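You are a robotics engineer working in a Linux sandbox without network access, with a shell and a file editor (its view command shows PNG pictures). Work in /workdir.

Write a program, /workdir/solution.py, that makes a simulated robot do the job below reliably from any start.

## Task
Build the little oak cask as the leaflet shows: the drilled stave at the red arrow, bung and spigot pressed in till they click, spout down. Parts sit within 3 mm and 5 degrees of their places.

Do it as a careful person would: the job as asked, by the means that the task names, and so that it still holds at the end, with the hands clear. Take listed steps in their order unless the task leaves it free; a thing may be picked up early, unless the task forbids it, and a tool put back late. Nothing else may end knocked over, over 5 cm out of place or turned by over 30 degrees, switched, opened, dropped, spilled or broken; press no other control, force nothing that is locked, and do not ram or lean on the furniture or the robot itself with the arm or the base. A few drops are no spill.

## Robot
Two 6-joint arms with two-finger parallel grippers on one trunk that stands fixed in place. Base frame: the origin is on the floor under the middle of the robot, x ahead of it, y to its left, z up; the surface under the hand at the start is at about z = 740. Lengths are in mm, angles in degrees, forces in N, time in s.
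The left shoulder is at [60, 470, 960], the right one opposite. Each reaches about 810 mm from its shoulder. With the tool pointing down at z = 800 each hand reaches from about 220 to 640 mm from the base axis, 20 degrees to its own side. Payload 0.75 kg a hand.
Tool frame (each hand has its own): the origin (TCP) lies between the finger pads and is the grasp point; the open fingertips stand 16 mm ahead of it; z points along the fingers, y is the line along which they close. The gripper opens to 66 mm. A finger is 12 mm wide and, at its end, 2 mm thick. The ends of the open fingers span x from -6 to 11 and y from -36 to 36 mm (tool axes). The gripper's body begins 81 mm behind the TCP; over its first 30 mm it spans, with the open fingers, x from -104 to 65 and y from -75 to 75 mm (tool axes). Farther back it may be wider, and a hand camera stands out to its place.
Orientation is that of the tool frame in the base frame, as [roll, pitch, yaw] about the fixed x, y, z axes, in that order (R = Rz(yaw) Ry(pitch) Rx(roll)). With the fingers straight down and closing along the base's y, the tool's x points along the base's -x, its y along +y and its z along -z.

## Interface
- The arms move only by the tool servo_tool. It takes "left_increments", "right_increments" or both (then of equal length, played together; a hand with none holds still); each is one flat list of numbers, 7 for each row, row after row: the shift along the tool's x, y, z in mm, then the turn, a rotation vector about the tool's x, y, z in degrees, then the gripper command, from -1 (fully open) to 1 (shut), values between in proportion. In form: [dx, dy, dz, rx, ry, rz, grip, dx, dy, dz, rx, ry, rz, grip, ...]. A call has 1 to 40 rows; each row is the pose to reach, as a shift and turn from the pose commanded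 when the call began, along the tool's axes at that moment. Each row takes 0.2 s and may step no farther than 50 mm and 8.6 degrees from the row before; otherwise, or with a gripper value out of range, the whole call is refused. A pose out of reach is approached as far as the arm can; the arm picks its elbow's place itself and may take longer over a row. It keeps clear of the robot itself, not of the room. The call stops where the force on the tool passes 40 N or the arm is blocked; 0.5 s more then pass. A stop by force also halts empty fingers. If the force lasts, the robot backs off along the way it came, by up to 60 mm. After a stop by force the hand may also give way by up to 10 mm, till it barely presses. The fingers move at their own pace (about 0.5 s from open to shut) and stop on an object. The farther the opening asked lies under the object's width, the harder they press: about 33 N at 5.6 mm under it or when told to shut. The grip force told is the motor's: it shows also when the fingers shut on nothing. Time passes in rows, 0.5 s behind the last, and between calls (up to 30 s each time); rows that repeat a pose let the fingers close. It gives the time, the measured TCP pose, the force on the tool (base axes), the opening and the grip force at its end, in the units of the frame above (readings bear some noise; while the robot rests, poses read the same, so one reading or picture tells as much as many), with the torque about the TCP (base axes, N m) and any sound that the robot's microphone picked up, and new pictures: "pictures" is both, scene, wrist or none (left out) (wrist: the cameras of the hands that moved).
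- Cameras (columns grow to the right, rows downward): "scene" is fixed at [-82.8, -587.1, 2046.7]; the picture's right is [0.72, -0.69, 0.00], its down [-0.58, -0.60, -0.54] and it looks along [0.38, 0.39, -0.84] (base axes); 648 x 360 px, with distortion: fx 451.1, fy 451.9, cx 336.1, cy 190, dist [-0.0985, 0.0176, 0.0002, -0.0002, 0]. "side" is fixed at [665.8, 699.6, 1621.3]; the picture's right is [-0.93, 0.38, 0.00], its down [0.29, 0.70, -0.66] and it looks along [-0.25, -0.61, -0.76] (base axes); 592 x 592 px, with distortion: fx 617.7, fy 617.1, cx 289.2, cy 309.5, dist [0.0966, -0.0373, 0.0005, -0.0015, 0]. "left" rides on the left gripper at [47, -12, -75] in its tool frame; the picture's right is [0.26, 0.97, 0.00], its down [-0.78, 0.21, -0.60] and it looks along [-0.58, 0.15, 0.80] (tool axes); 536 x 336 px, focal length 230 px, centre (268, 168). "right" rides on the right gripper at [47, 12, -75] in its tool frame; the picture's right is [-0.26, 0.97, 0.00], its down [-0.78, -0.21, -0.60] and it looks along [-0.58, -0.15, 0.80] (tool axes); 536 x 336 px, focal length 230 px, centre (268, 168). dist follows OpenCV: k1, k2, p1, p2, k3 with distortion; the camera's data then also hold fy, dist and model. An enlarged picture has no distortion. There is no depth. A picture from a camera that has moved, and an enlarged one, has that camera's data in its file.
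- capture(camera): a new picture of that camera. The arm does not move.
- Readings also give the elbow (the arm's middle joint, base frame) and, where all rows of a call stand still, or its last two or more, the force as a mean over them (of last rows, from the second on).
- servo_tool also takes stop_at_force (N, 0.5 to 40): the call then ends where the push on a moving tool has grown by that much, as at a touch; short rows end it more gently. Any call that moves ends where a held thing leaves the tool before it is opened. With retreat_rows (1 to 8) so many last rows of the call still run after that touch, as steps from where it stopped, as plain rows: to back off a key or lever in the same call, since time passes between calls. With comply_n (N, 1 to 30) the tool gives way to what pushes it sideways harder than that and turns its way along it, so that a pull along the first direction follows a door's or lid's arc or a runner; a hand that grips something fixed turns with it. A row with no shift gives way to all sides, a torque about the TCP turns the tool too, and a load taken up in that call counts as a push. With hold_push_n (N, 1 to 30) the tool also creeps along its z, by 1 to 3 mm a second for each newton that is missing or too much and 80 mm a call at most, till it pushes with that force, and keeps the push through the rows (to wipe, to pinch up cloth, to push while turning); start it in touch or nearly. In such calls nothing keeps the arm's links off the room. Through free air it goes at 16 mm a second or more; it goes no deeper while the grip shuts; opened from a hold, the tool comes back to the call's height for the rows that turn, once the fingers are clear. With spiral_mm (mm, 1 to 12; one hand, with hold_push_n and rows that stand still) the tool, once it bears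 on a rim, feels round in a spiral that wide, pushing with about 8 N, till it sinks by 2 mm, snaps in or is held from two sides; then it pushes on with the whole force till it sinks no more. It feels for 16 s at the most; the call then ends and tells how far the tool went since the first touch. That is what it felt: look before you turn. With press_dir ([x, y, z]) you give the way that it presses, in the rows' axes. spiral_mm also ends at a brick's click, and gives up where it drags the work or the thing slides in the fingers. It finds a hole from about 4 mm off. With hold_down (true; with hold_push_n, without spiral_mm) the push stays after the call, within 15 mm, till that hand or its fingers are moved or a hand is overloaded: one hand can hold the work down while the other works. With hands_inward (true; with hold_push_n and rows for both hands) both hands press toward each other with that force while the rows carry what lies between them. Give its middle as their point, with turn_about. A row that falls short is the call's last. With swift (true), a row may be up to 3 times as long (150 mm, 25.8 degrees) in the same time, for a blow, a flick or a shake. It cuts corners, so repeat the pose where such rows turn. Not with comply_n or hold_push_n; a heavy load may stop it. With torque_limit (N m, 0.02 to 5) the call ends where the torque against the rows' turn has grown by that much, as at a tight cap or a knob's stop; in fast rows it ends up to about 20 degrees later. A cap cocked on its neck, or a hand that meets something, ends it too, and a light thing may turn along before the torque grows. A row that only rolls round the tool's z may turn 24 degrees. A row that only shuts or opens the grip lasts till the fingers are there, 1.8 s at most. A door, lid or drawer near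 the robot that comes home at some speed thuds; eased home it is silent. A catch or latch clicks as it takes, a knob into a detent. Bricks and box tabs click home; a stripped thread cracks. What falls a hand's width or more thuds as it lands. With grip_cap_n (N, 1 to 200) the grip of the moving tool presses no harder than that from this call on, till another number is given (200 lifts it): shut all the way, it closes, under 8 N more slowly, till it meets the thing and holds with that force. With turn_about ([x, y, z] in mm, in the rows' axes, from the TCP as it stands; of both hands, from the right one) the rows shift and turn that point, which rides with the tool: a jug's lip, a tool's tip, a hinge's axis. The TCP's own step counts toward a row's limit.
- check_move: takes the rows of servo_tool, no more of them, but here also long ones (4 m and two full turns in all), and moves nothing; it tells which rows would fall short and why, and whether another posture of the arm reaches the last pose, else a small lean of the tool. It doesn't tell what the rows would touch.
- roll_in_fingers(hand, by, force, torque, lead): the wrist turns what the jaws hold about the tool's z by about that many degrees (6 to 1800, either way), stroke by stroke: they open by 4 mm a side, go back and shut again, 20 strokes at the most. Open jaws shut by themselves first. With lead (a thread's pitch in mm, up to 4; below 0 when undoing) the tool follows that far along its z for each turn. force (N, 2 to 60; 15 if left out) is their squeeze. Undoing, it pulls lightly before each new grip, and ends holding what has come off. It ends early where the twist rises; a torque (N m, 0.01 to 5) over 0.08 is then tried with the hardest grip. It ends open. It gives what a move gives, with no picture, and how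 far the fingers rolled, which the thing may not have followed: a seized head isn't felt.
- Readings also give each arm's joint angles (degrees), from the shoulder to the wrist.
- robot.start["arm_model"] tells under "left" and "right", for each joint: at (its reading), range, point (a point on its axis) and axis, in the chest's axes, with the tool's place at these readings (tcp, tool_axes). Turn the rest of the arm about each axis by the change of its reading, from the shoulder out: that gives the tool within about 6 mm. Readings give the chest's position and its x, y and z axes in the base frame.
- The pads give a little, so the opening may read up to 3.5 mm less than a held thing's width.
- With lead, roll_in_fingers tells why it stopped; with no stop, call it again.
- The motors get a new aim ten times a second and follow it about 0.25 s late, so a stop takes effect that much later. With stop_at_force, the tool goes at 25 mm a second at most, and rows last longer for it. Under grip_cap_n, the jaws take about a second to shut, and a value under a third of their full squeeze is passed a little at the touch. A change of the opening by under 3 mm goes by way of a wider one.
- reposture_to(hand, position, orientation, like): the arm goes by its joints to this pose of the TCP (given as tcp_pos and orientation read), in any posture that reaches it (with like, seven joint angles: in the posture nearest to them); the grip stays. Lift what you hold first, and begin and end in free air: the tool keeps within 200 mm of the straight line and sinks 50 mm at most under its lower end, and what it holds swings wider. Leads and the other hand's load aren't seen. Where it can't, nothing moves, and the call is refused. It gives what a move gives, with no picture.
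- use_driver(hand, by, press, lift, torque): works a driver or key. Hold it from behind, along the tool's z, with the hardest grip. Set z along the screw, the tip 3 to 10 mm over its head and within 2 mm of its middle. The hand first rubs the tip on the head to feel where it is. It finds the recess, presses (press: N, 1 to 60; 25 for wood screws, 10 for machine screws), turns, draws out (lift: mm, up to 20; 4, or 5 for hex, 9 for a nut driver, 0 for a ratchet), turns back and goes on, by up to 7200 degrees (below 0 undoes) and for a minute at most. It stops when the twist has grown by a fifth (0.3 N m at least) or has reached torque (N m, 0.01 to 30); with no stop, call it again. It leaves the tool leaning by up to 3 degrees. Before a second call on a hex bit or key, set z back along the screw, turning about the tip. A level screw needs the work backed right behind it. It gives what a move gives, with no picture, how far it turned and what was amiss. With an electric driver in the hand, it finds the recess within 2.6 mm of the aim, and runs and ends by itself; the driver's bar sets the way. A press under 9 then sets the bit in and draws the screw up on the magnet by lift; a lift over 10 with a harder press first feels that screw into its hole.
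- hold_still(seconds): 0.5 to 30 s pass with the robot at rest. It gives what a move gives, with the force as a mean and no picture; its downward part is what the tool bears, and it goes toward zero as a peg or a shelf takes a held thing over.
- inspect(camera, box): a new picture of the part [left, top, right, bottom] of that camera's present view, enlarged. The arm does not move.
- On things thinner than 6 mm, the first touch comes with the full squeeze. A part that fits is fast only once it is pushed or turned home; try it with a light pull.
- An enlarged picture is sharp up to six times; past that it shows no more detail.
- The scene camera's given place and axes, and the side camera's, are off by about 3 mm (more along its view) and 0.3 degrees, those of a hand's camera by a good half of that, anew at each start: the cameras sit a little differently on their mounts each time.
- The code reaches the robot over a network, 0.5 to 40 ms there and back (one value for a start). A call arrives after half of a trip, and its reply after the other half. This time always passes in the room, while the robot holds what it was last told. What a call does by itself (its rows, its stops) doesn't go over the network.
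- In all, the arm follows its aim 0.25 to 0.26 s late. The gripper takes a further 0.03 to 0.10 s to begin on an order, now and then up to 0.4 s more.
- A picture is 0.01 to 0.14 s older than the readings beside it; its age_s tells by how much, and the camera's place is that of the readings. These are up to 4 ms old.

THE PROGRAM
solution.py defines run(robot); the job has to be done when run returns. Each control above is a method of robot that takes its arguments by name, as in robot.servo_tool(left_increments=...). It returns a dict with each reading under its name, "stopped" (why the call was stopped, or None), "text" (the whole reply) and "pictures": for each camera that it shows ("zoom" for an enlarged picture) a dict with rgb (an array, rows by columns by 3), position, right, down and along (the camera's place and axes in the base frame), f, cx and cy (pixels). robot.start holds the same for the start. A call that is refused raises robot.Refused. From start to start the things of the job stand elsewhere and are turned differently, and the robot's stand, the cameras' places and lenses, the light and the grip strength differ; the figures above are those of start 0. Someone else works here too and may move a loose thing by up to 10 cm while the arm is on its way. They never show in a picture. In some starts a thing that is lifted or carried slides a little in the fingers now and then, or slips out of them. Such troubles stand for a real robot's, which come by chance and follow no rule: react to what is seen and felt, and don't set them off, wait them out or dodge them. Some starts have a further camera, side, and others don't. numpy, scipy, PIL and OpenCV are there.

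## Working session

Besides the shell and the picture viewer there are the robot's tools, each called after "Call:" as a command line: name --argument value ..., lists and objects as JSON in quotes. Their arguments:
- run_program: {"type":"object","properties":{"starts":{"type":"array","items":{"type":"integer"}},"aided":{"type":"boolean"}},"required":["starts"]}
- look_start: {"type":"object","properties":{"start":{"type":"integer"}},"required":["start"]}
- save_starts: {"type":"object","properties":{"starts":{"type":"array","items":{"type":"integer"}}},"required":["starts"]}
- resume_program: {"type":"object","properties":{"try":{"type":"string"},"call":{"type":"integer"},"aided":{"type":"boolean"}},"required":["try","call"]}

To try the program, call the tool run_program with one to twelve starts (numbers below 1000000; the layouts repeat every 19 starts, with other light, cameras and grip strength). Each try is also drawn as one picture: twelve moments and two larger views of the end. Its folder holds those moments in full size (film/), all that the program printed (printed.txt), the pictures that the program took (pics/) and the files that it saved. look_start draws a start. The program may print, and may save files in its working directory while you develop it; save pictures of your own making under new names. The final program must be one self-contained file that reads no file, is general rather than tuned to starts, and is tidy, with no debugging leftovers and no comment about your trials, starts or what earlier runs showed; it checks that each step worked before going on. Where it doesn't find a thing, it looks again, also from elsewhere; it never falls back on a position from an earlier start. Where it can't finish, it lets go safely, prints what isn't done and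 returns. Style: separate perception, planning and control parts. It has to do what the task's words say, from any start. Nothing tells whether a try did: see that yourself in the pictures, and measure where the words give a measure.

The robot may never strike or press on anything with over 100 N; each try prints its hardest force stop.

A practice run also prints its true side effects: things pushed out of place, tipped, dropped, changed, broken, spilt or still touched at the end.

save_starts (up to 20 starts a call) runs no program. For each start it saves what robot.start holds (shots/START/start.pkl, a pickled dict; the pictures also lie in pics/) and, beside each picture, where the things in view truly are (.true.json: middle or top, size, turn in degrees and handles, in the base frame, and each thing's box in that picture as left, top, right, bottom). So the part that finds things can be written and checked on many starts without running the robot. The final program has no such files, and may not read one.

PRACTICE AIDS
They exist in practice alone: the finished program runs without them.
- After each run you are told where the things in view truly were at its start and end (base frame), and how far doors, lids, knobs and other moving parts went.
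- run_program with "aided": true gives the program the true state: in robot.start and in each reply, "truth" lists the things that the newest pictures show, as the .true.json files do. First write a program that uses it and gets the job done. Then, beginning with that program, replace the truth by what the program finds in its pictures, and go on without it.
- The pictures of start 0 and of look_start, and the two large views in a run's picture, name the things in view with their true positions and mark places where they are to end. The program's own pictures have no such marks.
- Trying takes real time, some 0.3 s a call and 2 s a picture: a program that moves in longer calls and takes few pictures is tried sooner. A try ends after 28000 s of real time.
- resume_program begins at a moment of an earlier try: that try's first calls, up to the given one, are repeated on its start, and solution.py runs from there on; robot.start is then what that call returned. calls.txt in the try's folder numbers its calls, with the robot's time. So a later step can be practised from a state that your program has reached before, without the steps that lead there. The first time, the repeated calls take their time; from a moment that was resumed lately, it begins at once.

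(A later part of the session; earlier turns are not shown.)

```bash
cd /workdir; cat src/k_job.py
```

```text
# ======================================================================================
# The job, in the leaflet's order.
# ======================================================================================

STAVE_ORDER = (TAP_SLOT, 0, 36, -36, 72, -72, 108, -108, 144, -144)
MOST_MOVES, MOST_SETBACKS = 40, 12
AWKWARD, AWKWARD_FOR_A_STAVE = 4.5, 3.3
# The spigot is pushed level, and the loose cask would slide away from much force.
BUNG_FORCES, SPIGOT_FORCES = (7, 12, 16, 20, 25, 31), (5, 6.2, 7.3, 8.3, 9.3)


def cask_seats(kit):
    """The seats in three stages: of the parts that stand in the base, of those that go on from above, of the spigot."""
    top = pose(BASE_TOP * Z)
    standing = [Seat("stick", kit, top @ pose(-15 * Z), -Z, 0 * Z, 15)]
    standing += [Seat("tap stave" if slot == TAP_SLOT else "stave", kit, top @ turn(slot * Z) @ pose(SLOT_RADIUS * X),
                      -Z, -TENON_LENGTH * Z, TENON_LENGTH, (0, 4, 7), (0, 5, 10), 14 * X * (k > 1))
                 for k, slot in enumerate(STAVE_ORDER)]
    later = []
    for name, (_, _, ledge) in zip(HOOPS, STAVE_STEPS):
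        drop = STAVE_HEIGHT - ledge - 0.7
        later.append(Seat(name, kit, top @ pose((ledge + 0.7) * Z), -Z, 0 * Z, drop, tuple(drop - np.array([14, 11, 8, 6, 4.5])),
                          tuple(np.linspace(0, drop, round(drop / 7) + 1)), has_play=True))
    lid = Seat("lid", kit, top @ pose(STAVE_HEIGHT * Z), -Z, -8 * Z, 8, has_play=True)
    bung = Seat("bung", kit, pose(23 * Z), -Z, -15 * Z, 15, perches=(0, 5, 10), on=lid, clicking=BUNG_FORCES)
    spigot = Seat("spigot", kit, standing[1].goal @ pose(TAP_HOLE) @ turn(180 * Z), X, 13 * X, 13,
                  perches=(0, 4, 8), clicking=SPIGOT_FORCES)
    return standing, [*later, lid, bung], [spigot]


class Job:
    def __init__(self, robot):
        self.robot, self.world = robot, World(robot.start)
        self.planner = Planner(self.world)
        self.grips = GripPlanner(self.planner)
        self.touches = TouchPlanner(self.grips)
        self.mover = Mover(robot, self.planner)
        self.eyes = Eyes(self.mover)
        self.scout, self.hands = Scout(self.eyes), Hands(self.eyes)
        self.stages = cask_seats(self.world.kit)
        self.seats = [seat for stage in self.stages for seat in stage]
        self.tally, self.shunned = Counter(), []

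    def last_grips(self, thing, seat):
        """The grips that can seat a part; after setbacks their costs are stirred, so that others get their turn."""
        stir = 0.4 * min(self.tally["setbacks"], 5)
        return [replace(grip, cost=grip.cost + stir * self.planner.random.random())
                for grip in self.grips.ways_to_seat(thing, seat)]

    def choose(self, loose, lasts):
        """The part to take next: the highest free one, unless it is awkward to grip or has given trouble."""
        rated = {}
        for pinned, thing in sorted(((self.grips.is_pinned(thing), thing) for thing in loose),
                                    key=lambda entry: (entry[0], -entry[1].centre[2])):
            costs = [grip.cost for grip in self.grips.ways_to_take(thing, lasts, self.shunned)]
            rated[thing] = min([*costs, 6]) + 6 * pinned + 3 * self.tally[thing]
            if rated[thing] < 1.3:
                break
        return min(rated, key=rated.get)

    def loose_parts(self, name):
        """The loose parts of a name; those that aren't known are looked for first."""
        def known():
            return [thing for thing in self.world.named(name) if not thing.seated]

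        if name == "tap stave" and not known():
            self.scout.find_tap_stave()
        if not known():
            self.scout.seek(name)
        elif name == "stave" and self.scout.lacking(name) and len(known()) % 3 == 0:
            self.scout.take_stock(USUAL_ZONES[name], [name], 6)
        if not known():
            raise Setback(f"no {name} is to be seen")
        return known()

    def fetch(self, seat):
        """Take up a part for a seat; one that is stuck in the seat comes first, and one that is home stays."""
        loose = self.loose_parts(seat.name)
        loose = [thing for thing in loose if norm(thing.centre - apply(seat.at(0), thing.shape.centre)) < 30] or loose
        if seat.is_home(loose[0].pose):
            seat.thing = loose[0]
            return
        lasts = self.last_grips(loose[0], seat)
        if not lasts:
            raise Setback(f"no hand can reach the place of the {seat.name}")
        thing = self.choose(loose, lasts)
        self.check_on(thing)
        firsts = (self.grips.ways_to_take(thing, lasts, self.shunned)
                  or self.grips.ways_to_take(thing, lasts, self.shunned, 20000))
        plan = self.grips.chain(thing, firsts, lasts)
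        bearable = (AWKWARD_FOR_A_STAVE if "stave" in thing.name else AWKWARD) + 0.4 * self.tally["shifts"]
        excess = plan[1].cost - bearable if plan else np.inf
        if excess > 0 and self.shift(thing, 0.8 if excess < 1.2 else -0.3 - self.tally[thing]):
            return self.check_on(thing, 2)
        if not plan:
            self.tally[thing] += 1
            raise Setback(f"the {thing.name} can be neither gripped nor pushed")
        self.shunned.append(thing.pose @ plan[1].pose)
        self.tally["passes"] = self.tally["planned as last"] = 0
        self.hands.take(thing, plan[1])

    def shift(self, thing, least_gain):
        """Drag or push a lying part to where it is less awkward by so much. Returns whether there was a way."""
        means = [(self.touches.drag, self.hands.drag), (self.touches.shove, self.hands.shove)]
        for plan, carry_out in means[::-1] if self.tally["shifts"] % 3 == 2 else means:
            touch = plan(thing, least_gain)
            if touch:
                self.tally["shifts"] += 1
                carry_out(thing, touch)
                return True
        return False

    def check_on(self, thing, count=1):
        """Make sure of where a loose part lies; with a further view if it seems to have moved."""
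        before = thing.pose
        self.world.loosen(thing, doubt(1.5, 1.5))
        studies = self.eyes.studies(thing, hand_near(thing.centre), spots_on(thing))
        views = first_finds(studies, 1)
        if views and (count > 1 or self.tally["setbacks"] or lie_apart(before, thing.pose, 5, 6)):
            count = 2
            views += first_finds(studies, 1)
        if len(views) < count:
            raise Lost(thing)
        self.eyes.check_ends(thing, views)
        if norm(thing.centre - apply(before, thing.shape.centre)) > 5 and not self.grips.is_borne(thing):
            raise Lost(thing)

    def deliver(self, thing, seat):
        """Seat a held part, or else pass it to a better grip, or else lay it down."""
        grip, passes = self.hands.grip_on(thing), self.tally["passes"]
        slacks = SLACKS[1:] if passes > 1 or self.tally["planned as last"] else SLACKS[1:2]
        placing = next(filter(None, (self.grips.placings(grip.hand, thing, [grip], seat, slack)[0] for slack in slacks)), None)
        if placing and self.tally["insertions"] < 3:
            self.tally["insertions"] += 1
            if Insertion(self.hands, thing, seat, placing).run(self.tally["misfits"] > 0):
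                return
            self.tally.update(("misfits", "setbacks"))
        self.tally["insertions"] = 0
        lasts = self.last_grips(thing, seat)
        plan = self.grips.chain(thing, [grip], lasts) if passes < 5 else None
        if plan:
            self.tally["passes"] += 1
            self.tally["planned as last"] = any((last.hand, last.family) == (plan[2].hand, plan[2].family) for last in lasts)
            return self.hands.pass_on(thing, *plan[2:])
        self.lay_down(thing)

    def lay_down(self, thing):
        tool = self.touches.resting_place(thing)
        if tool is None:
            raise Setback(f"no place to lay the {thing.name} down")
        self.hands.lay_down(thing, tool)

    def settle(self, seat):
        """Check a part that has been let go. If it isn't home, press on it; if that doesn't help, take it anew."""
        thing, presses = seat.thing, self.tally["presses"]
        if seat.has_clicked:
            self.world.put(thing, seat.at(0), doubt(1, 1))
            return self.world.count_as_seated(thing)
        self.eyes.examine(seat)
        if seat.is_off_centre(thing.pose) and self.tally["centrings"] < 3:
            self.tally["centrings"] += 1
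            grips = self.grips.ways_to_take(thing, [])
            if grips:
                return self.hands.centre(seat, min(grips, key=lambda grip: grip.cost))
        lacks_click = seat.clicking and presses < 3
        if seat.is_home(thing.pose, min(0.3 * presses, 0.9)) and not lacks_click:
            if "stave" in thing.name:
                self.world.put(thing, seat.at(0), doubt(0.2, 0.2))
            return self.world.count_as_seated(thing)
        short = seat.miss(thing.pose)[0]
        if thing.name not in HOOPS and (presses % 4 == 3 or (short < 1 and not lacks_click)):
            seat.thing = None
        self.tally["presses"] += 1
        if seat.thing:
            points = pressing_points(thing, seat)
            shifts = np.tile(np.clip(short, 0, 8) * seat.inward, (len(points), 1))
            touch = self.touches.touch(thing, points, seat.inward, shifts)
            if not touch:
                raise Setback(f"no hand can press on the {thing.name}")
            has_clicked = self.hands.press(thing, touch, seat.clicking or SEATING_FORCES[:presses + 1])
            seat.has_clicked = has_clicked and bool(seat.clicking)

    def advance(self, seat):
        """Bring a seat's part one move nearer to it. Returns whether the seat is filled."""
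        held = [thing for thing in self.world.things if thing.holder]
        self.planner.unseen_height = 50 if any(map(self.scout.lacking, KINDS)) else 12
        if held:
            self.deliver(held[0], seat)
        elif seat.thing in self.world.things:
            self.settle(seat)
        else:
            self.fetch(seat)
        return seat.is_filled

    def recover(self, thing):
        """Find a part again that was lost sight of."""
        if thing.holder:
            self.world.loosen(thing, AFTER_A_CARRY)
            self.tally["doubts"] += 1
            if self.tally["doubts"] % 3 and self.eyes.find_in_hand(thing):
                return
            self.lay_down(thing)
        for seat in self.seats:
            if seat.thing is thing:
                seat.thing = None
        self.scout.seek_around(thing)

    def persist(self, move, *arguments):
        """Repeat a move, through setbacks, till it reports success. Returns whether it did."""
        self.tally, self.shunned, lost = Counter(), [], None
        for _ in range(MOST_MOVES):
            try:
                if lost:
                    thing, lost = lost, None
                    self.recover(thing)
                if move(*arguments):
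                    return True
            except (Setback, self.robot.Refused) as setback:
                print(f"Setback: {setback}.")
                lost = getattr(setback, "thing", None)
                self.tally["setbacks"] += 1
                if self.tally["setbacks"] > MOST_SETBACKS:
                    break
        return False

    def review(self, stage):
        """Look over the parts of a stage that can come loose, but for the stick, which the staves hide."""
        seats = [seat for seat in stage if seat.name != "stick" and not seat.clicking]
        for seat in self.eyes.review(seats) if seats else ():
            self.world.count_as_seated(seat.thing, False)
        return True

    def prepare(self):
        return self.persist(self.scout.get_bearings) and self.persist(self.scout.survey)

    def assemble(self):
        """Fill the seats in their order; after each stage, look it over and mend what has come loose."""
        def fill(stage):
            return all(seat.is_filled or self.persist(self.advance, seat) for seat in stage)

        return all(fill(stage) and self.persist(self.review, stage) and fill(stage) for stage in self.stages)

    def withdraw(self):
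        """Lay down what is held, and bring both arms clear."""
        for thing in [thing for thing in self.world.things if thing.holder]:
            self.lay_down(thing)
        for hand in HANDS:
            self.mover.park(hand)
        return True


def run(robot):
    job = Job(robot)
    if job.prepare():
        job.assemble()
    job.persist(job.withdraw)
    undone = [seat.name + (" not clicked home" if seat.is_filled else " not in place")
              for seat in job.seats if not seat.is_filled or (seat.clicking and not seat.has_clicked)]
    print("Not done: " + ", ".join(undone) + "." if undone else "The cask is built.")
```

View /workdir/runs/026_start66/film.png

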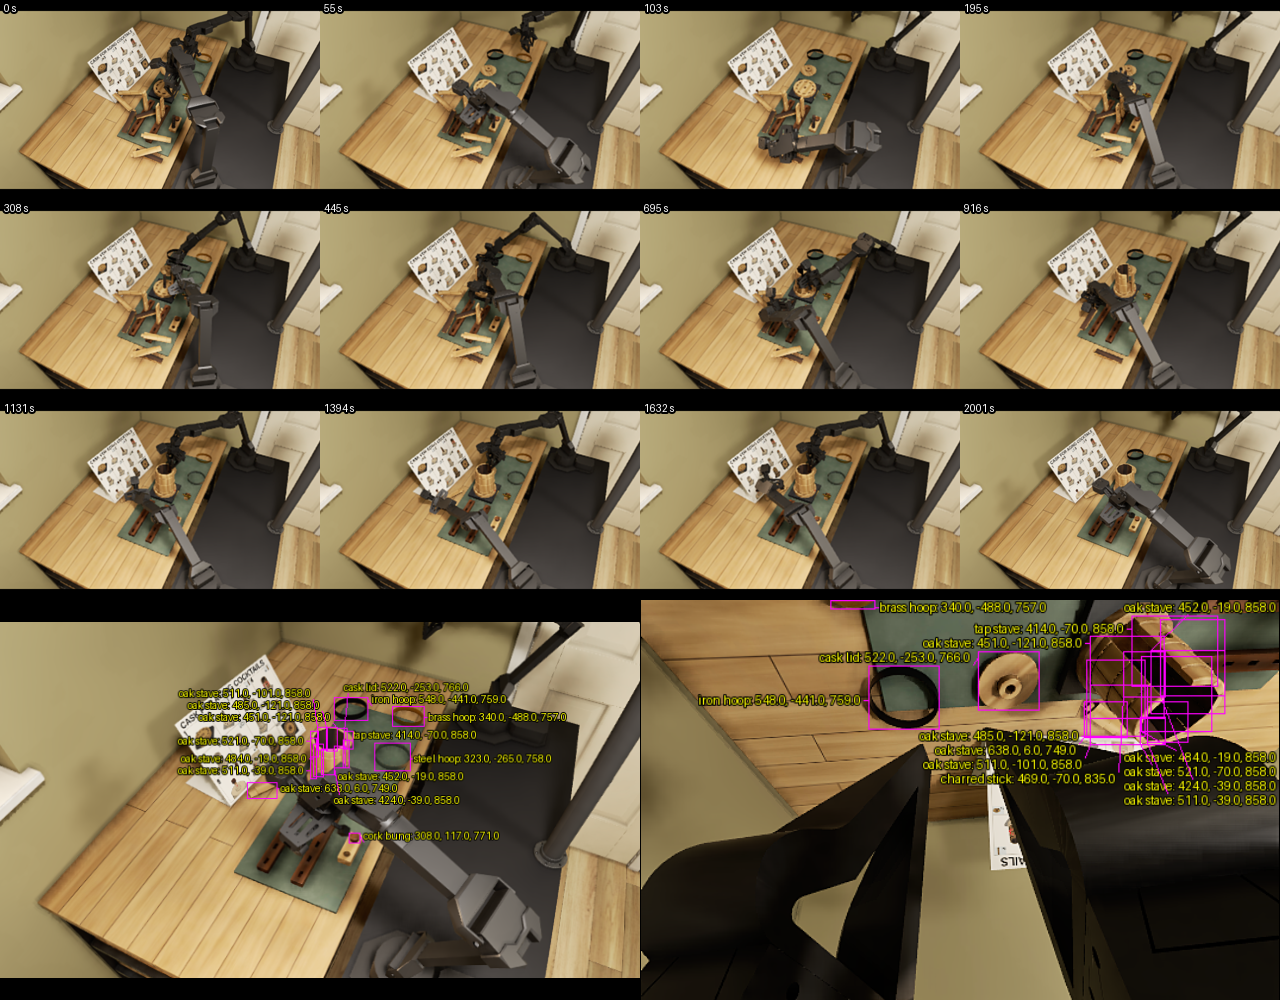

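```bash
cd /workdir; cat src/g2_grips.py
```

```text
# ======================================================================================
# Planning: how each part can be gripped, and the chain of grips from where it lies to its seat.
# ======================================================================================

TIP = 16.0
STAND_OFF = 60.0
JOINT_MARGIN = 3.0
HAND_OVER_COST = 2.0
HOOP_BITE = 9.5
SLACKS = (0, 1.5, 3)


@dataclass
class Grip:
    """The tool's pose in a part's frame, the width between the pads, and how unwelcome it is."""
    pose: np.ndarray
    width: float
    cost: float = 0.0
    hand: str = None
    family: int = -1
    opening: float = FULL_OPENING
    way_out: np.ndarray = None


def grips_about(contact, closing, width, depths=(10,), cost=0.0):
    """Grips from all sides that close along one line; depth is how far the fingertips pass it."""
    square = frame(contact, Z if abs(closing @ Z) < 0.9 else X, closing)
    return [Grip(square @ turn(side * Y) @ turn(flip * Z) @ pose([-PAD[0], 0, depth - TIP]), width,
                 cost + 0.12 * (max(depths) - depth))
            for side in range(0, 360, 15) for flip in (0, 180) for depth in depths]


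def stave_radius(height):
    radii, _, tops = np.array(STAVE_STEPS).T
    return radii[np.searchsorted(tops, height)]


def stave_grips():
    """Grips across a stave's or its tenon's thickness and width; near its top, also with a pad flat on a bevel."""
    grips = [grip for height in (-8.5, -11) for closing, width, depths in ((X, 7, (9,)), (Y, 18, (6.5, 4.5)))
             for grip in grips_about(height * Z, closing, width, depths, -0.1 * height)]
    for height in (30, 58, 86, 110, 135, 142):
        radius = stave_radius(height)
        outside, corner = radius - SLOT_RADIUS, radius * heading(17.4) - SLOT_RADIUS * X
        grips += grips_about([(outside + STAVE_INSIDE) / 2, 0, height], X, outside - STAVE_INSIDE,
                             cost=0.3 * (height > 140))
        grips += grips_about([corner[0], 0, height], Y, 2 * corner[1], (7,), 0.2 + 0.4 * (height > 140))
        for side in (1, -1) * (height > 130):
            grips += grips_about([-3.6, 1.1 * side, height], heading(90 - 17.4 * side), 31.3, (9,), 1 + 0.4 * (height > 140))
    return grips


def slanted_stave_grips(edgewise, count=50000):
    """The poses, widths, spans and costs of grips that are shallow or askew, across the width or the thickness.

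    Across the width, the pads have to reach over the stave's outer corners, or they squeeze it out.
    """
    random = np.random.default_rng(3)
    height, inset, side = random.uniform([4, -1, 0], [146, 1, 360], (count, 3)).T
    limits = np.array([[42], [30], [4]] if edgewise else [[25], [55], [6]])
    skew, roll, aside = limits * random.uniform(-1, 1, (3, count)) * random.random((3, count)) ** 0.7
    corner, edge = (stave_radius(height)[:, None] * heading(17.4) - SLOT_RADIUS * X).T[:2]
    if edgewise:
        axis, middle, half = 0, np.c_[corner - 2 + 6 * inset, aside], edge
        spans = 2 * half / np.cos(np.radians(skew)) + 0.3 * np.abs(skew)
        costs = (skew / 16) ** 2 + (roll / 20) ** 2
    else:
        half = (corner + 2.5 - STAVE_INSIDE) / 2
        axis, middle = 1, np.c_[STAVE_INSIDE + half + aside, 15 * inset]
        spans = 2 * half + 0.3 * (np.abs(skew) + np.abs(roll))
        costs = (skew / 16) ** 2 + (roll / 28) ** 2
    poses = pose(np.c_[middle, height], spin(2, 90 * axis) @ spin(0, skew) @ spin(2, roll) @ spin(1, side)
                 @ spin(2, 180 * random.integers(2, size=count))) @ pose([-4, 0, 5 - TIP])
    pads = np.array([apply(poses @ pose(np.outer(way * half, Y)), box(-1, 8.8, 0, 0, -5, 15.5))[..., axis]
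                     for way in (1, -1)])
    if edgewise:
        lacking = 4 - np.minimum(pads.max(2) - corner, corner - pads.min(2)).min(0)
    else:
        lacking = 8 - (np.minimum(pads.max(2), 14.2) - np.maximum(pads.min(2), -14.2)).min(0) / 2
    costs += (0.4 + 0.3 * np.maximum(lacking, 0) + 0.4 * np.maximum(lacking - 3, 0) + np.abs(aside) / 8
              + 0.05 * np.maximum(np.abs(height - 75) - 58, 0))
    return [column[lacking < (7 if edgewise else 5)] for column in (poses, 2 * half, spans, costs)]


class Kind:
    """What is common to parts of one sort: their shape, their grips and how they come to rest."""

    def __init__(self, shape, grips, rests=(), spin_step=360):
        self.shape, self._grips = shape, grips
        self.spins = turn(np.outer(np.arange(0, 360, spin_step), Z))
        self.rests = np.array([turn(way * Z) @ turn(rest) for rest in rests
                               for way in range(0, 360, 360 if spin_step < 360 and not np.any(rest % 180) else 20)])

    @cached_property
    def grips(self):
        """Those grips in which only the pads touch the part, numbered by family."""
        tools = np.array([grip.pose for grip in self._grips])
        widths = np.array([grip.width for grip in self._grips])
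        part = [Body("", Shape(blocks=[solid.corners for solid in self.shape.solids]), np.eye(4))]
        fits = hand_clearance(tools, widths + 5, part) > 0.5
        return [replace(grip, family=k) for k, grip in enumerate(itertools.compress(self._grips, fits))]

    def all_grips(self):
        return [replace(grip, pose=spin @ grip.pose) for spin in self.spins for grip in self.grips]

    @cached_property
    def first_grips(self):
        """The poses, widths, spans, costs and families of all grips by which the part may be taken up."""
        table = [np.array(column) for column in zip(*[(grip.pose, grip.width, grip.width, grip.cost, grip.family)
                                                      for grip in self.all_grips()])]
        if self.shape in (STAVE, TAP_STAVE):
            for slanted in map(slanted_stave_grips, (True, False)):
                table = map(np.concatenate, zip(table, (*slanted, np.full(len(slanted[0]), -1))))
        return list(table)


def hoop_kind(shape):
    """A hoop's wall is pinched from above; the fingers may lean along it, and reach a little way under the rim."""
    radius, _, height = shape.corners.max(0)
    grips = [grip for grip in grips_about([radius - 1, 0, height], X, 2.1) if grip.pose[2, 2] < -0.4]
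    for grip in grips:
        _, along, up = apply(grip.pose, FINGERS[1].solids[0].skin).T
        along = along[up < up.min() + HOOP_BITE]
        bulge = np.ptp(along) ** 2 / (8 * radius)
        grip.pose = pose([-bulge / 2, -(along.min() + along.max()) / 2, height - HOOP_BITE - up.min()]) @ grip.pose
        grip.width, grip.cost = grip.width + bulge, 0.3 * bulge
    return Kind(shape, grips, [0 * X], 15)


KINDS = {
    "stick": Kind(STICK, [grip for height in (60, 85, 108) for grip in grips_about(height * Z, Y, 17.2, (7,))
                          if height > 100 or abs(grip.pose[2, 2]) < 0.8], [90 * X], 30),
    "tap stave": Kind(TAP_STAVE, stave_grips()),
    "stave": Kind(STAVE, stave_grips()),
    **{name: hoop_kind(shape) for name, shape in HOOPS.items()},
    "lid": Kind(LID, grips_about(17.5 * Z, Y, 40, (8, 5)), [0 * X, 180 * X], 30),
    "bung": Kind(BUNG, grips_about(8 * Z, Y, 27.8, (8, 5)), [0 * X, 68 * X, 180 * X], 30),
    "spigot": Kind(SPIGOT, grips_about([-21, 0, 2], Y, 15.2, (6, 3)) + grips_about([-15, 0, 7.1], Z, 29.5, (5, 2), 1),
                   [0 * X, 90 * X, -90 * X]),
}


@dataclass(eq=False)
class Seat:
    """Where a part belongs: its pose on the kit, or on the part of another seat, and how it gets there.

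    It enters along way, with tip first, for a length of engage; before that it comes from aside.
    It may be let go short of the seat by any of shorts, and may get caught at any of perches.
    A part with play has to be centred by sight; one that clicks is pressed with one of clicking after another.
    thing is the part that has been let go here.
    """
    name: str
    kit: Thing
    goal: np.ndarray
    way: np.ndarray
    tip: np.ndarray
    engage: float
    shorts: tuple = (0,)
    perches: tuple = (0, 5)
    aside: np.ndarray = field(default_factory=lambda: 0 * X)
    on: object = None
    has_play: bool = False
    clicking: tuple = ()
    has_clicked: bool = False
    thing: Thing = None

    @property
    def host(self):
        return self.on.thing if self.on else self.kit

    @property
    def is_filled(self):
        return self.thing is not None and self.thing.seated

    @property
    def inward(self):
        """The way in, in the base frame."""
        return self.at(0)[:3, :3] @ self.way

    def at(self, height, aside=0.0):
        return self.host.pose @ self.goal @ pose(aside * self.aside - height * self.way)

    def miss(self, at):
        """How far the tip of a part at this pose is from its place: short of it, and off its line; and its slant."""
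        relative = inv(self.at(0)) @ at
        offset = apply(relative, self.tip) - self.tip
        is_round = len(KINDS[self.name].spins) > 1
        return (-offset @ self.way, norm(np.cross(offset, self.way)),
                angle(relative[:3, 2], Z) if is_round else norm(rotvec(relative)))

    def is_off_centre(self, at):
        """Whether a lid is down, but near the end of its play."""
        short, aside, _ = self.miss(at)
        return self.name == "lid" and short < 2 and 1.8 < aside < 5

    def is_home(self, at, leeway=0.0):
        limits = (2.2 + leeway, 4, 2.4 + leeway) if self.name in HOOPS else (1.6 + leeway, 2.8, 3.5)
        return np.all(np.array(self.miss(at)) < limits)


@dataclass
class Placing:
    """A way to seat a held part: how it is spun, where it is let go and how the hand leaves."""
    cost: float
    spin: np.ndarray
    short: float
    opening: float
    way_out: np.ndarray


def strain(joints, slack=0.0):
    """A cost for postures near the joints' ends; infinite for those that can't be."""
    room = room_to_move(joints)
    costs = 0.06 * np.maximum(14 - room, 0) + 0.25 * np.maximum(7 - room, 0)
    return np.where(room > JOINT_MARGIN - 1.5 * slack, costs, np.inf)


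def cheapest_first(costs, size, most):
    """The indices of the finite costs, in batches."""
    order = np.argsort(costs)[:min(np.isfinite(costs).sum(), most)]
    return [order[k:k + size] for k in range(0, len(order), size)]


class GripPlanner:
    def __init__(self, planner):
        self.planner, self.world = planner, planner.world
        random = np.random.default_rng(2)
        self.meetings = pose(random.uniform([310, -170, 880], [520, 170, 1080], (2000, 3)),
                             Rotation.random(2000, random).as_matrix())

    def strain_at(self, hand, *tool_poses, slack=0.0):
        """The worst strain over several stacks of tool poses; later stacks are tried where needed."""
        worst = np.where(room_to_move(backward(hand, tool_poses[0])) > -6 - slack, 0, np.inf)
        for tools in tool_poses:
            live = np.flatnonzero(np.isfinite(worst))
            if len(live):
                worst[live] = np.maximum(worst[live], strain(self.world.posture(hand, tools[live]), slack))
        return worst

    def _open_hand(self, hand, tools, widths, thing, obstacles, margins, slack=0.0):
        """For a hand that comes to or leaves these poses: the cost, its opening and its way out."""
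        best = np.full(len(tools), np.inf), np.zeros(len(tools)), np.zeros((len(tools), 3))
        floor, firm = obstacles[:1], obstacles[1:]
        back, when_shut = -tools[:, :3, 2], hand_clearance(tools, widths, firm[:1])
        for margin in margins:
            openings = np.minimum(widths + margin, FULL_OPENING)
            inside = hand_clearance(tools, openings, floor) + 3
            inside = np.minimum(np.where(inside < 2, 0, inside), when_shut)
            for bodies, leeway in ((firm, 0), ([thing], 2)):
                live = np.flatnonzero(inside > 0.8)
                inside[live] = np.minimum(inside[live], hand_clearance(tools[live], openings[live], bodies) + leeway)
            for ways in (back, unit(back + 2 * Z)):
                cost, room = np.full(len(tools), 0.08 * (margins[0] - margin) + 0.1 * (ways is not back)), inside.copy()
                for distance in (8, 20, 38, STAND_OFF):
                    live = np.flatnonzero((room > 0.8) & (cost + 0.3 * np.maximum(4 - room, 0) < best[0]))
                    moved = pose(distance * ways[live]) @ tools[live]
                    room[live] = np.min([room[live], hand_clearance(moved, openings[live], firm) - distance / 20,
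                                         hand_clearance(moved, openings[live], [thing]) + 2], 0)
                cost[live] += self.strain_at(hand, moved, slack=slack)
                cost += np.where(room > 0.8, 0.3 * np.maximum(4 - room, 0), np.inf)
                better = cost < best[0]
                for kept, new in zip(best, (cost, openings, ways)):
                    kept[better] = new[better]
        live = np.flatnonzero(np.isfinite(best[0]))
        if len(live):
            forearms = self.planner.forearms(hand, self.world.posture(hand, tools[live]))
            best[0][live[clearance(LIMB, forearms, obstacles) < 12]] = np.inf
        return best

    def is_pinned(self, thing):
        """Whether another part lies on this one."""
        others = [other for other in self.world.things if other.name in KINDS and other is not thing]
        room = clearance(thing.shape, pose(np.outer([0, 8, 16, 28, 45], Z)) @ thing.pose, others)
        return room[1:].min() < min(room[0], 0) - 2.5

    def is_borne(self, thing):
        """Whether what touches a part lies all round its middle, so that it can rest as it seems to."""
        skin = apply(thing.pose, np.vstack([solid.skin for solid in thing.shape.bulk]))
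        touching = skin[np.min([body.distance(skin) for body in self.planner.room([thing])], 0) < 4]
        return ((touching - thing.centre) @ circle(1, 0, 8).T > -10).any(0).all()

    def stands_in_a_hole(self, thing):
        return clearance(thing.shape, thing.pose[None], self.planner.room()[1:2])[0] < -4 and thing.pose[2, 2] > 0.98

    def ways_to_take(self, thing, lasts, shunned=(), most=2400):
        """Grips for a part where it lies, above all those that are among the lasts as well."""
        poses, widths, spans, costs, families = KINDS[thing.name].first_grips
        tools, ways = thing.pose @ poses, []
        obstacles = self.planner.room([thing]) + [STAND]
        if self.stands_in_a_hole(thing):
            costs = np.where(families < 0, np.inf, costs)
        for place in shunned:
            costs = costs + 1.5 * (norm(apply(tools, -30 * Z) - apply(place, -30 * Z)) < 20)
        for hand in HANDS:
            own, live = np.full(len(tools), np.inf), np.flatnonzero(tools[:, 2, 2] < 0.3)
            own[live] = costs[live] + self.strain_at(hand, tools[live], pose(30 * Z) @ tools[live])
            onward = np.where(np.isin(families, [grip.family for grip in lasts if grip.hand == hand]), 0, HAND_OVER_COST)
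            found = []
            for batch in cheapest_first(own + onward, 150, most):
                found += [Grip(poses[k], widths[k], own[k] + cost, hand, families[k], opening, way_out)
< truncated lines 303-377 >
... = world.posture(taker.hand, part @ taker.pose @ pose(np.outer([0, -STAND_OFF], Z)))
            if (planner.arm_clearance(taker.hand, taking, giving[3:], FULL_OPENING, False).min() > 20
                    and clearance(LIMB, planner.forearms(taker.hand, taking), giving).min() > 24):
                return part
        return None

    def _passes(self, thing, givers, takers):
        """Yield (cost, giver, taker, strains) for the pairs of grips that may meet."""
        reach = {}

        def strains_of(grip):
            if id(grip) not in reach:
                reach[id(grip)] = self._meeting_strain(thing.shape, grip)
            return reach[id(grip)]

        for giver in givers:
            others = [taker for taker in takers if taker.hand != giver.hand]
            for taker, room in zip(others, self._room_between(giver, others) if others else ()):
                if room > 12:
                    strains = strains_of(giver) + strains_of(taker)
                    count = np.isfinite(strains).sum()
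                    if count:
                        yield HAND_OVER_COST + 0.08 * (FAR - room) + 1 / count + strains.min(), giver, taker, strains

    def chain(self, thing, firsts, lasts):
        """The cheapest row of grips from one of the firsts to a family of the lasts.

        Returns (cost, first grip, the grip that takes over from it or None, where they meet) or None.
        """
        kind, last_cost = KINDS[thing.name], {(grip.hand, grip.family): grip.cost for grip in lasts}
        direct = [(grip.cost + last_cost[grip.hand, grip.family], grip, None, None)
                  for grip in firsts if (grip.hand, grip.family) in last_cost]
        best = min(direct, key=lambda plan: plan[0], default=None)
        if not firsts or not lasts or (best and best[0] < 2.5 + min(g.cost for g in firsts) + min(last_cost.values())):
            return best
        for most in (10, 30):
            takers = [replace(grip, pose=spin @ grip.pose) for grip in varied(lasts, most) for spin in kind.spins[::3]]
            found = self._best_pass(thing, varied(firsts, most), takers)
            if found or best:
                return min(filter(None, (best, found)), key=lambda plan: plan[0])
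        return self._best_pass(thing, varied(firsts, 10), self._middles(thing, takers))

    def _middles(self, thing, lasts):
        """Some firm grips, each with the cost of one or two passes from it to a last; a high one if there are none."""
        firm = [replace(grip, hand=hand) for hand in HANDS for grip in KINDS[thing.name].all_grips() if grip.cost < 0.25]
        middles = [firm[k] for k in self.planner.random.permutation(len(firm))[:140]]
        onward = {id(grip): 16.0 for grip in middles}
        for _ in range(2):
            for cost, last, middle, strains in self._passes(thing, varied(lasts, 12), middles):
                if np.isfinite(strains).sum() > 3:
                    onward[id(middle)] = min(onward[id(middle)], cost + last.cost)
            lasts = [replace(grip, cost=grip.cost + onward[id(grip)]) for grip in middles]
        return lasts

    def _best_pass(self, thing, givers, takers):
        plans = [(giver.cost + cost + taker.cost, giver, taker, strains)
                 for cost, giver, taker, strains in self._passes(thing, givers, takers)]
        for cost, giver, taker, strains in sorted(plans, key=lambda plan: plan[0])[:25]:
            part = self.meeting(thing, giver, taker, strains)
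            if part is not None:
                return cost, giver, taker, part
        return None


def varied(grips, most):
    """The cheapest grips of each hand, leaving out those much like a cheaper one."""
    chosen = []
    for hand in HANDS:
        own = [grip for grip in grips if grip.hand == hand]
        if own:
            places = apply(np.array([grip.pose for grip in own]), np.array([0 * X, -50 * Z, 30 * X])).reshape(-1, 9)
            chosen += [own[k] for k in distinct(places, -np.array([grip.cost for grip in own]), 24, most)]
    return chosen


# ======================================================================================
# Planning: pressing on a part, shoving it, and laying it down.
# ======================================================================================

SHOVING_GAP = 10.0


@dataclass
class Touch:
    """Shut fingertips that come along a way to a point and then go on by a shift, all in a part's frame."""
    hand: str
    pose: np.ndarray
    point: np.ndarray
    way: np.ndarray
    shift: np.ndarray


def shoved(thing, points, shifts, steps=5):
    """Where a lying part gets to if a fingertip starts beside it at a point and goes on by a level shift."""
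    turning = (thing.shape.radius * (0.57 if thing.shape in (STAVE, TAP_STAVE, STICK) else 0.8)) ** 2
    step = unit(shifts) * np.maximum(norm(shifts) - SHOVING_GAP, 0)[..., None] / steps
    at, contact = thing.pose, points + SHOVING_GAP * unit(shifts)
    for k in range(steps):
        across = np.cross(Z, contact + k * step - apply(at, thing.shape.centre))
        radians = (dot(across, step) / (turning + dot(across, across)))[..., None]
        at = thing.shape.nudged(at, np.concatenate([step - radians * across, np.degrees(radians) * Z], -1))
    return at


def pressing_points(thing, seat):
    """Where a part that hangs short of its seat is pressed."""
    if thing.name in HOOPS or thing.name == "lid":
        radius, height = (thing.shape.corners[:, 0].max() - 0.5, thing.shape.corners[:, 2].max())
        rim = circle(44, 7.3, 36) if thing.name == "lid" else circle(radius, height, 36)
        return apply(thing.pose, rim[np.argsort(-apply(thing.pose, rim)[:, 2])[:7]])
    ends = {"stick": 120 * Z, "bung": 14.1 * Z, "spigot": -39.1 * X}
    return apply(thing.pose, np.array([ends.get(seat.name, [-2.5, 0, STAVE_HEIGHT])]))


class TouchPlanner:
    def __init__(self, grips):
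        self.grips, self.planner, self.world, self.random = grips, grips.planner, grips.world, grips.planner.random

    def touch(self, thing, points, way, shifts, costs=0.0, spare=0.0, count=4000):
        """The best way to come along way to one of these points, each with its shift and its cost; or None.

        On the way there, the hand keeps farther from the part by spare.
        """
        which = self.random.integers(len(points), size=count)
        tools = frame(0 * Z, way + 0.75 * self.random.normal(size=(count, 3)), self.random.normal(size=(count, 3)))
        corners = apply(tools, FINGERTIPS)
        foremost = np.exp(corners @ way - (corners @ way).max(1, keepdims=True))
        tools = pose(points[which] - (corners * foremost[..., None]).sum(1) / foremost.sum(1, keepdims=True)) @ tools
        slant = angle(tools[:, :3, 2], way)
        costs = np.where(slant < 62, slant / 40, np.inf) + np.broadcast_to(costs, len(points))[which]
        stages = [pose(-4 * way) @ tools, pose(-14 * way) @ tools, pose(-14 * way) @ tools @ pose(-STAND_OFF * Z),
                  *[pose(share * shifts[which]) @ tools for share in (1, 0.5, 0)]]
        obstacles, found = self.planner.room([thing]) + [STAND], []
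        for hand in HANDS:
            own = costs + self.grips.strain_at(hand, *stages)
            for batch in cheapest_first(own, 100, count // 5):
                room = np.min([hand_clearance(stage[batch], 0, obstacles) + 1.5 for stage in stages]
                              + [hand_clearance(stage[batch], 0, [thing]) + 2 - spare for stage in stages[:2]], 0)
                room[clearance(LIMB, self.planner.forearms(hand, self.world.posture(hand, tools[batch])), obstacles) < 12] = 0
                found += [(own[k] + 0.3 * max(4 - free, 0), hand, k) for k, free in zip(batch, room) if free > 1]
                if sum(other == hand for _, other, _ in found) > 10:
                    break
        if not found:
            return None
        _, hand, k = min(found)
        back = inv(thing.pose)
        return Touch(hand, back @ tools[k], apply(back, points[which[k]]), *[way, shifts[which[k]]] @ thing.pose[:3, :3])

    def _shoves(self, thing, count):
        """Some places low beside a part's outline, the ways square to it there, and shifts against it."""
        corners = apply(thing.pose, thing.shape.corners)
        outline = corners[ConvexHull(corners[:, :2]).vertices] * [1, 1, 0]
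        sides = np.roll(outline, -1, 0) - outline
        k = self.random.choice(len(sides), count, p=norm(sides) / norm(sides).sum())
        inward = np.cross(Z, unit(sides[k]))
        ways = unit(inward + unit(sides[k]) * self.random.uniform(-0.6, 0.6, (count, 1)))
        points = outline[k] + sides[k] * self.random.random((count, 1))
        skin = apply(thing.pose, np.vstack([solid.skin for solid in thing.shape.bulk]))
        bottoms = np.where(norm((skin - points[:, None])[..., :2]) < 22, skin[:, 2], np.inf).min(1)
        points += np.outer(bottoms + self.random.uniform(2.5, 6, count), Z) - ways * self.random.uniform(7, 22, (count, 1))
        return points, inward, ways * self.random.uniform(25, 85, (count, 1))

    def _share_off_mat(self, thing, poses, by=0.0):
        """The share of a part that lies farther than so much beyond the mat's edge."""
        points = apply(self.world.on_kit(poses), thing.shape.points[::7])
        return (MAT.distance(points * [1, 1, 0] + (MAT_LEVEL - 1) * Z) > by).mean(-1)

    def _hindrance(self, thing, poses):
        """How far a lying part is from what it may run into, at each of these poses."""
        obstacles = self.planner.room([thing])[1:]
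        if self._share_off_mat(thing, thing.pose) > 0.88:
            obstacles.append(Body("mat", MAT, self.world.kit.pose))
        return clearance(thing.shape, pose(3 * Z) @ poses, obstacles)

    @staticmethod
    def _overreach(thing, poses):
        """How hard it is for the arms to reach a lying part from above, at each of these poses."""
        grips = np.array([grip.pose for grip in KINDS[thing.name].all_grips()])
        _, slope, rise = (thing.pose @ grips)[:, 2, :3].T
        from_above = grips[np.argsort(np.abs(slope) + 2 * np.maximum(rise + 0.55, 0))[:60]]
        wrists = apply(poses, apply(from_above, -HAND_LENGTH * Z))
        spans = np.min([norm(wrists - shoulder) + 0.3 * np.maximum(shoulder[2] - wrists[..., 2], 0)
                        for shoulder in SHOULDER.values()], (0, 2))
        return np.maximum(spans - 560, 0) / 14

    def awkwardness(self, thing, poses):
        """How hard a part is to grip after it has been pushed to each of these poses: for reach and for room."""
        to_edge = apply(self.world.on_kit(poses), thing.shape.centre)[:, 0] - TABLE_EDGE
        off_mat, well_off_mat = (self._share_off_mat(thing, poses, by) for by in (0, 45))
        return (self._overreach(thing, poses) + np.maximum(14 - self._hindrance(thing, poses), 0) / 5
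                + 4 * np.maximum(off_mat - 0.4, 0) + 8 * np.maximum(off_mat - well_off_mat - 0.5, 0)
                + np.maximum(70 - to_edge, 0) / 4)

    def _gains(self, thing, middles, ends):
        """How much less awkward a part is at the end of each of these ways; -inf where it isn't free to go."""
        now = thing.pose[None]
        room = np.minimum(self._hindrance(thing, middles), self._hindrance(thing, ends))
        is_free = room > min(self._hindrance(thing, now)[0], 6) - 2
        in_reach = self._overreach(thing, ends) < max(self._overreach(thing, now)[0] + 0.7, 1.5)
        return np.where(is_free & in_reach, self.awkwardness(thing, now) - self.awkwardness(thing, ends), -np.inf)

    def _best_way(self, thing, points, shifts, gains, least_gain, spare):
        usable = gains > least_gain
        if not usable.any() or self.grips.stands_in_a_hole(thing):
            return None
        costs = norm(shifts[usable]) / 100 - gains[usable]
        return self.touch(thing, points[usable], -Z, shifts[usable], costs, spare, 30000)

    def shove(self, thing, least_gain, count=1200):
        """A touch that pushes a lying part to where it is less awkward by so much; or None."""
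        points, inward, shifts = self._shoves(thing, count)
        ends = shoved(thing, points, shifts)
        toward_end = np.abs((points + SHOVING_GAP * unit(shifts) - thing.centre) @ thing.pose[:3, 2])
        gains = self._gains(thing, shoved(thing, points, shifts / 2), ends) - np.clip((toward_end - 55) / 10, 0, 1.8)
        skew = angle(shifts, ((ends @ inv(thing.pose))[:, :3, :3] @ inward[..., None])[..., 0])
        return self._best_way(thing, points, shifts, np.where(skew < 38, gains, -np.inf), least_gain, 4)

    def drag(self, thing, least_gain, count=1200):
        """The same for a touch on top of a stave that lies flat, which takes it along by friction."""
        if "stave" not in thing.name or abs(thing.pose[2, 0]) < 0.8:
            return None
        heights = self.random.uniform(20, 130, count)
        tops = np.where(thing.pose[2, 0] < 0, STAVE_INSIDE, stave_radius(heights) - SLOT_RADIUS)
        points = apply(thing.pose, np.outer(tops, X) + np.outer(heights, Z))
        shifts = heading(self.random.uniform(0, 360, count)) * self.random.uniform(15, 85, (count, 1))
        gains = self._gains(thing, pose(shifts / 2) @ thing.pose, pose(shifts) @ thing.pose) - np.abs(heights - 72) / 80
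        return self._best_way(thing, points, shifts, gains, least_gain, 0)

    def resting_place(self, thing, count=20000):
        """A tool pose at which the held part hangs low over a free spot of the mat or the table; or None."""
        hand, world = thing.holder, self.world
        side = 1 if hand == "left" else -1
        spots = self.random.uniform([-150, 130], [40, 500], (count, 2)) * [1, side]
        in_hand = inv(world.tool(hand)) @ thing.pose
        parts = pose(np.c_[spots, floor_heights(spots)], Rotation.random(count, self.random).as_matrix())
        parts = world.kit.pose @ parts @ pose(-thing.shape.centre)
        bodies = [Body("", thing.shape, in_hand), *hand_bodies(hand, np.eye(4), world.opening[hand] + 12)]
        corners = np.vstack([apply(body.pose, body.shape.corners[::len(body.shape.corners) // 48 + 1]) for body in bodies])
        floors = apply(parts, thing.shape.centre)[:, 2]
        lifts = floors - apply(parts @ inv(in_hand), corners)[..., 2].min(1) + 5
        tools = pose(np.outer(lifts, Z)) @ parts @ inv(in_hand)
        costs = lifts / 8 + 10 * (parts[:, 2, 2] < 0) * (thing.name == "lid") + self.grips.strain_at(hand, tools, pose(50 * Z) @ tools)
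        obstacles = self.planner.room()
        for batch in cheapest_first(costs, 100, 1500):
            joints = world.posture(hand, tools[batch])
            free = ((self.planner.arm_clearance(hand, joints, obstacles[1:], FULL_OPENING) > 12)
                    & (self.planner.arm_clearance(hand, joints, obstacles[:1]) > -3))
            if free.any():
                return tools[batch[free][0]]
        return None
```

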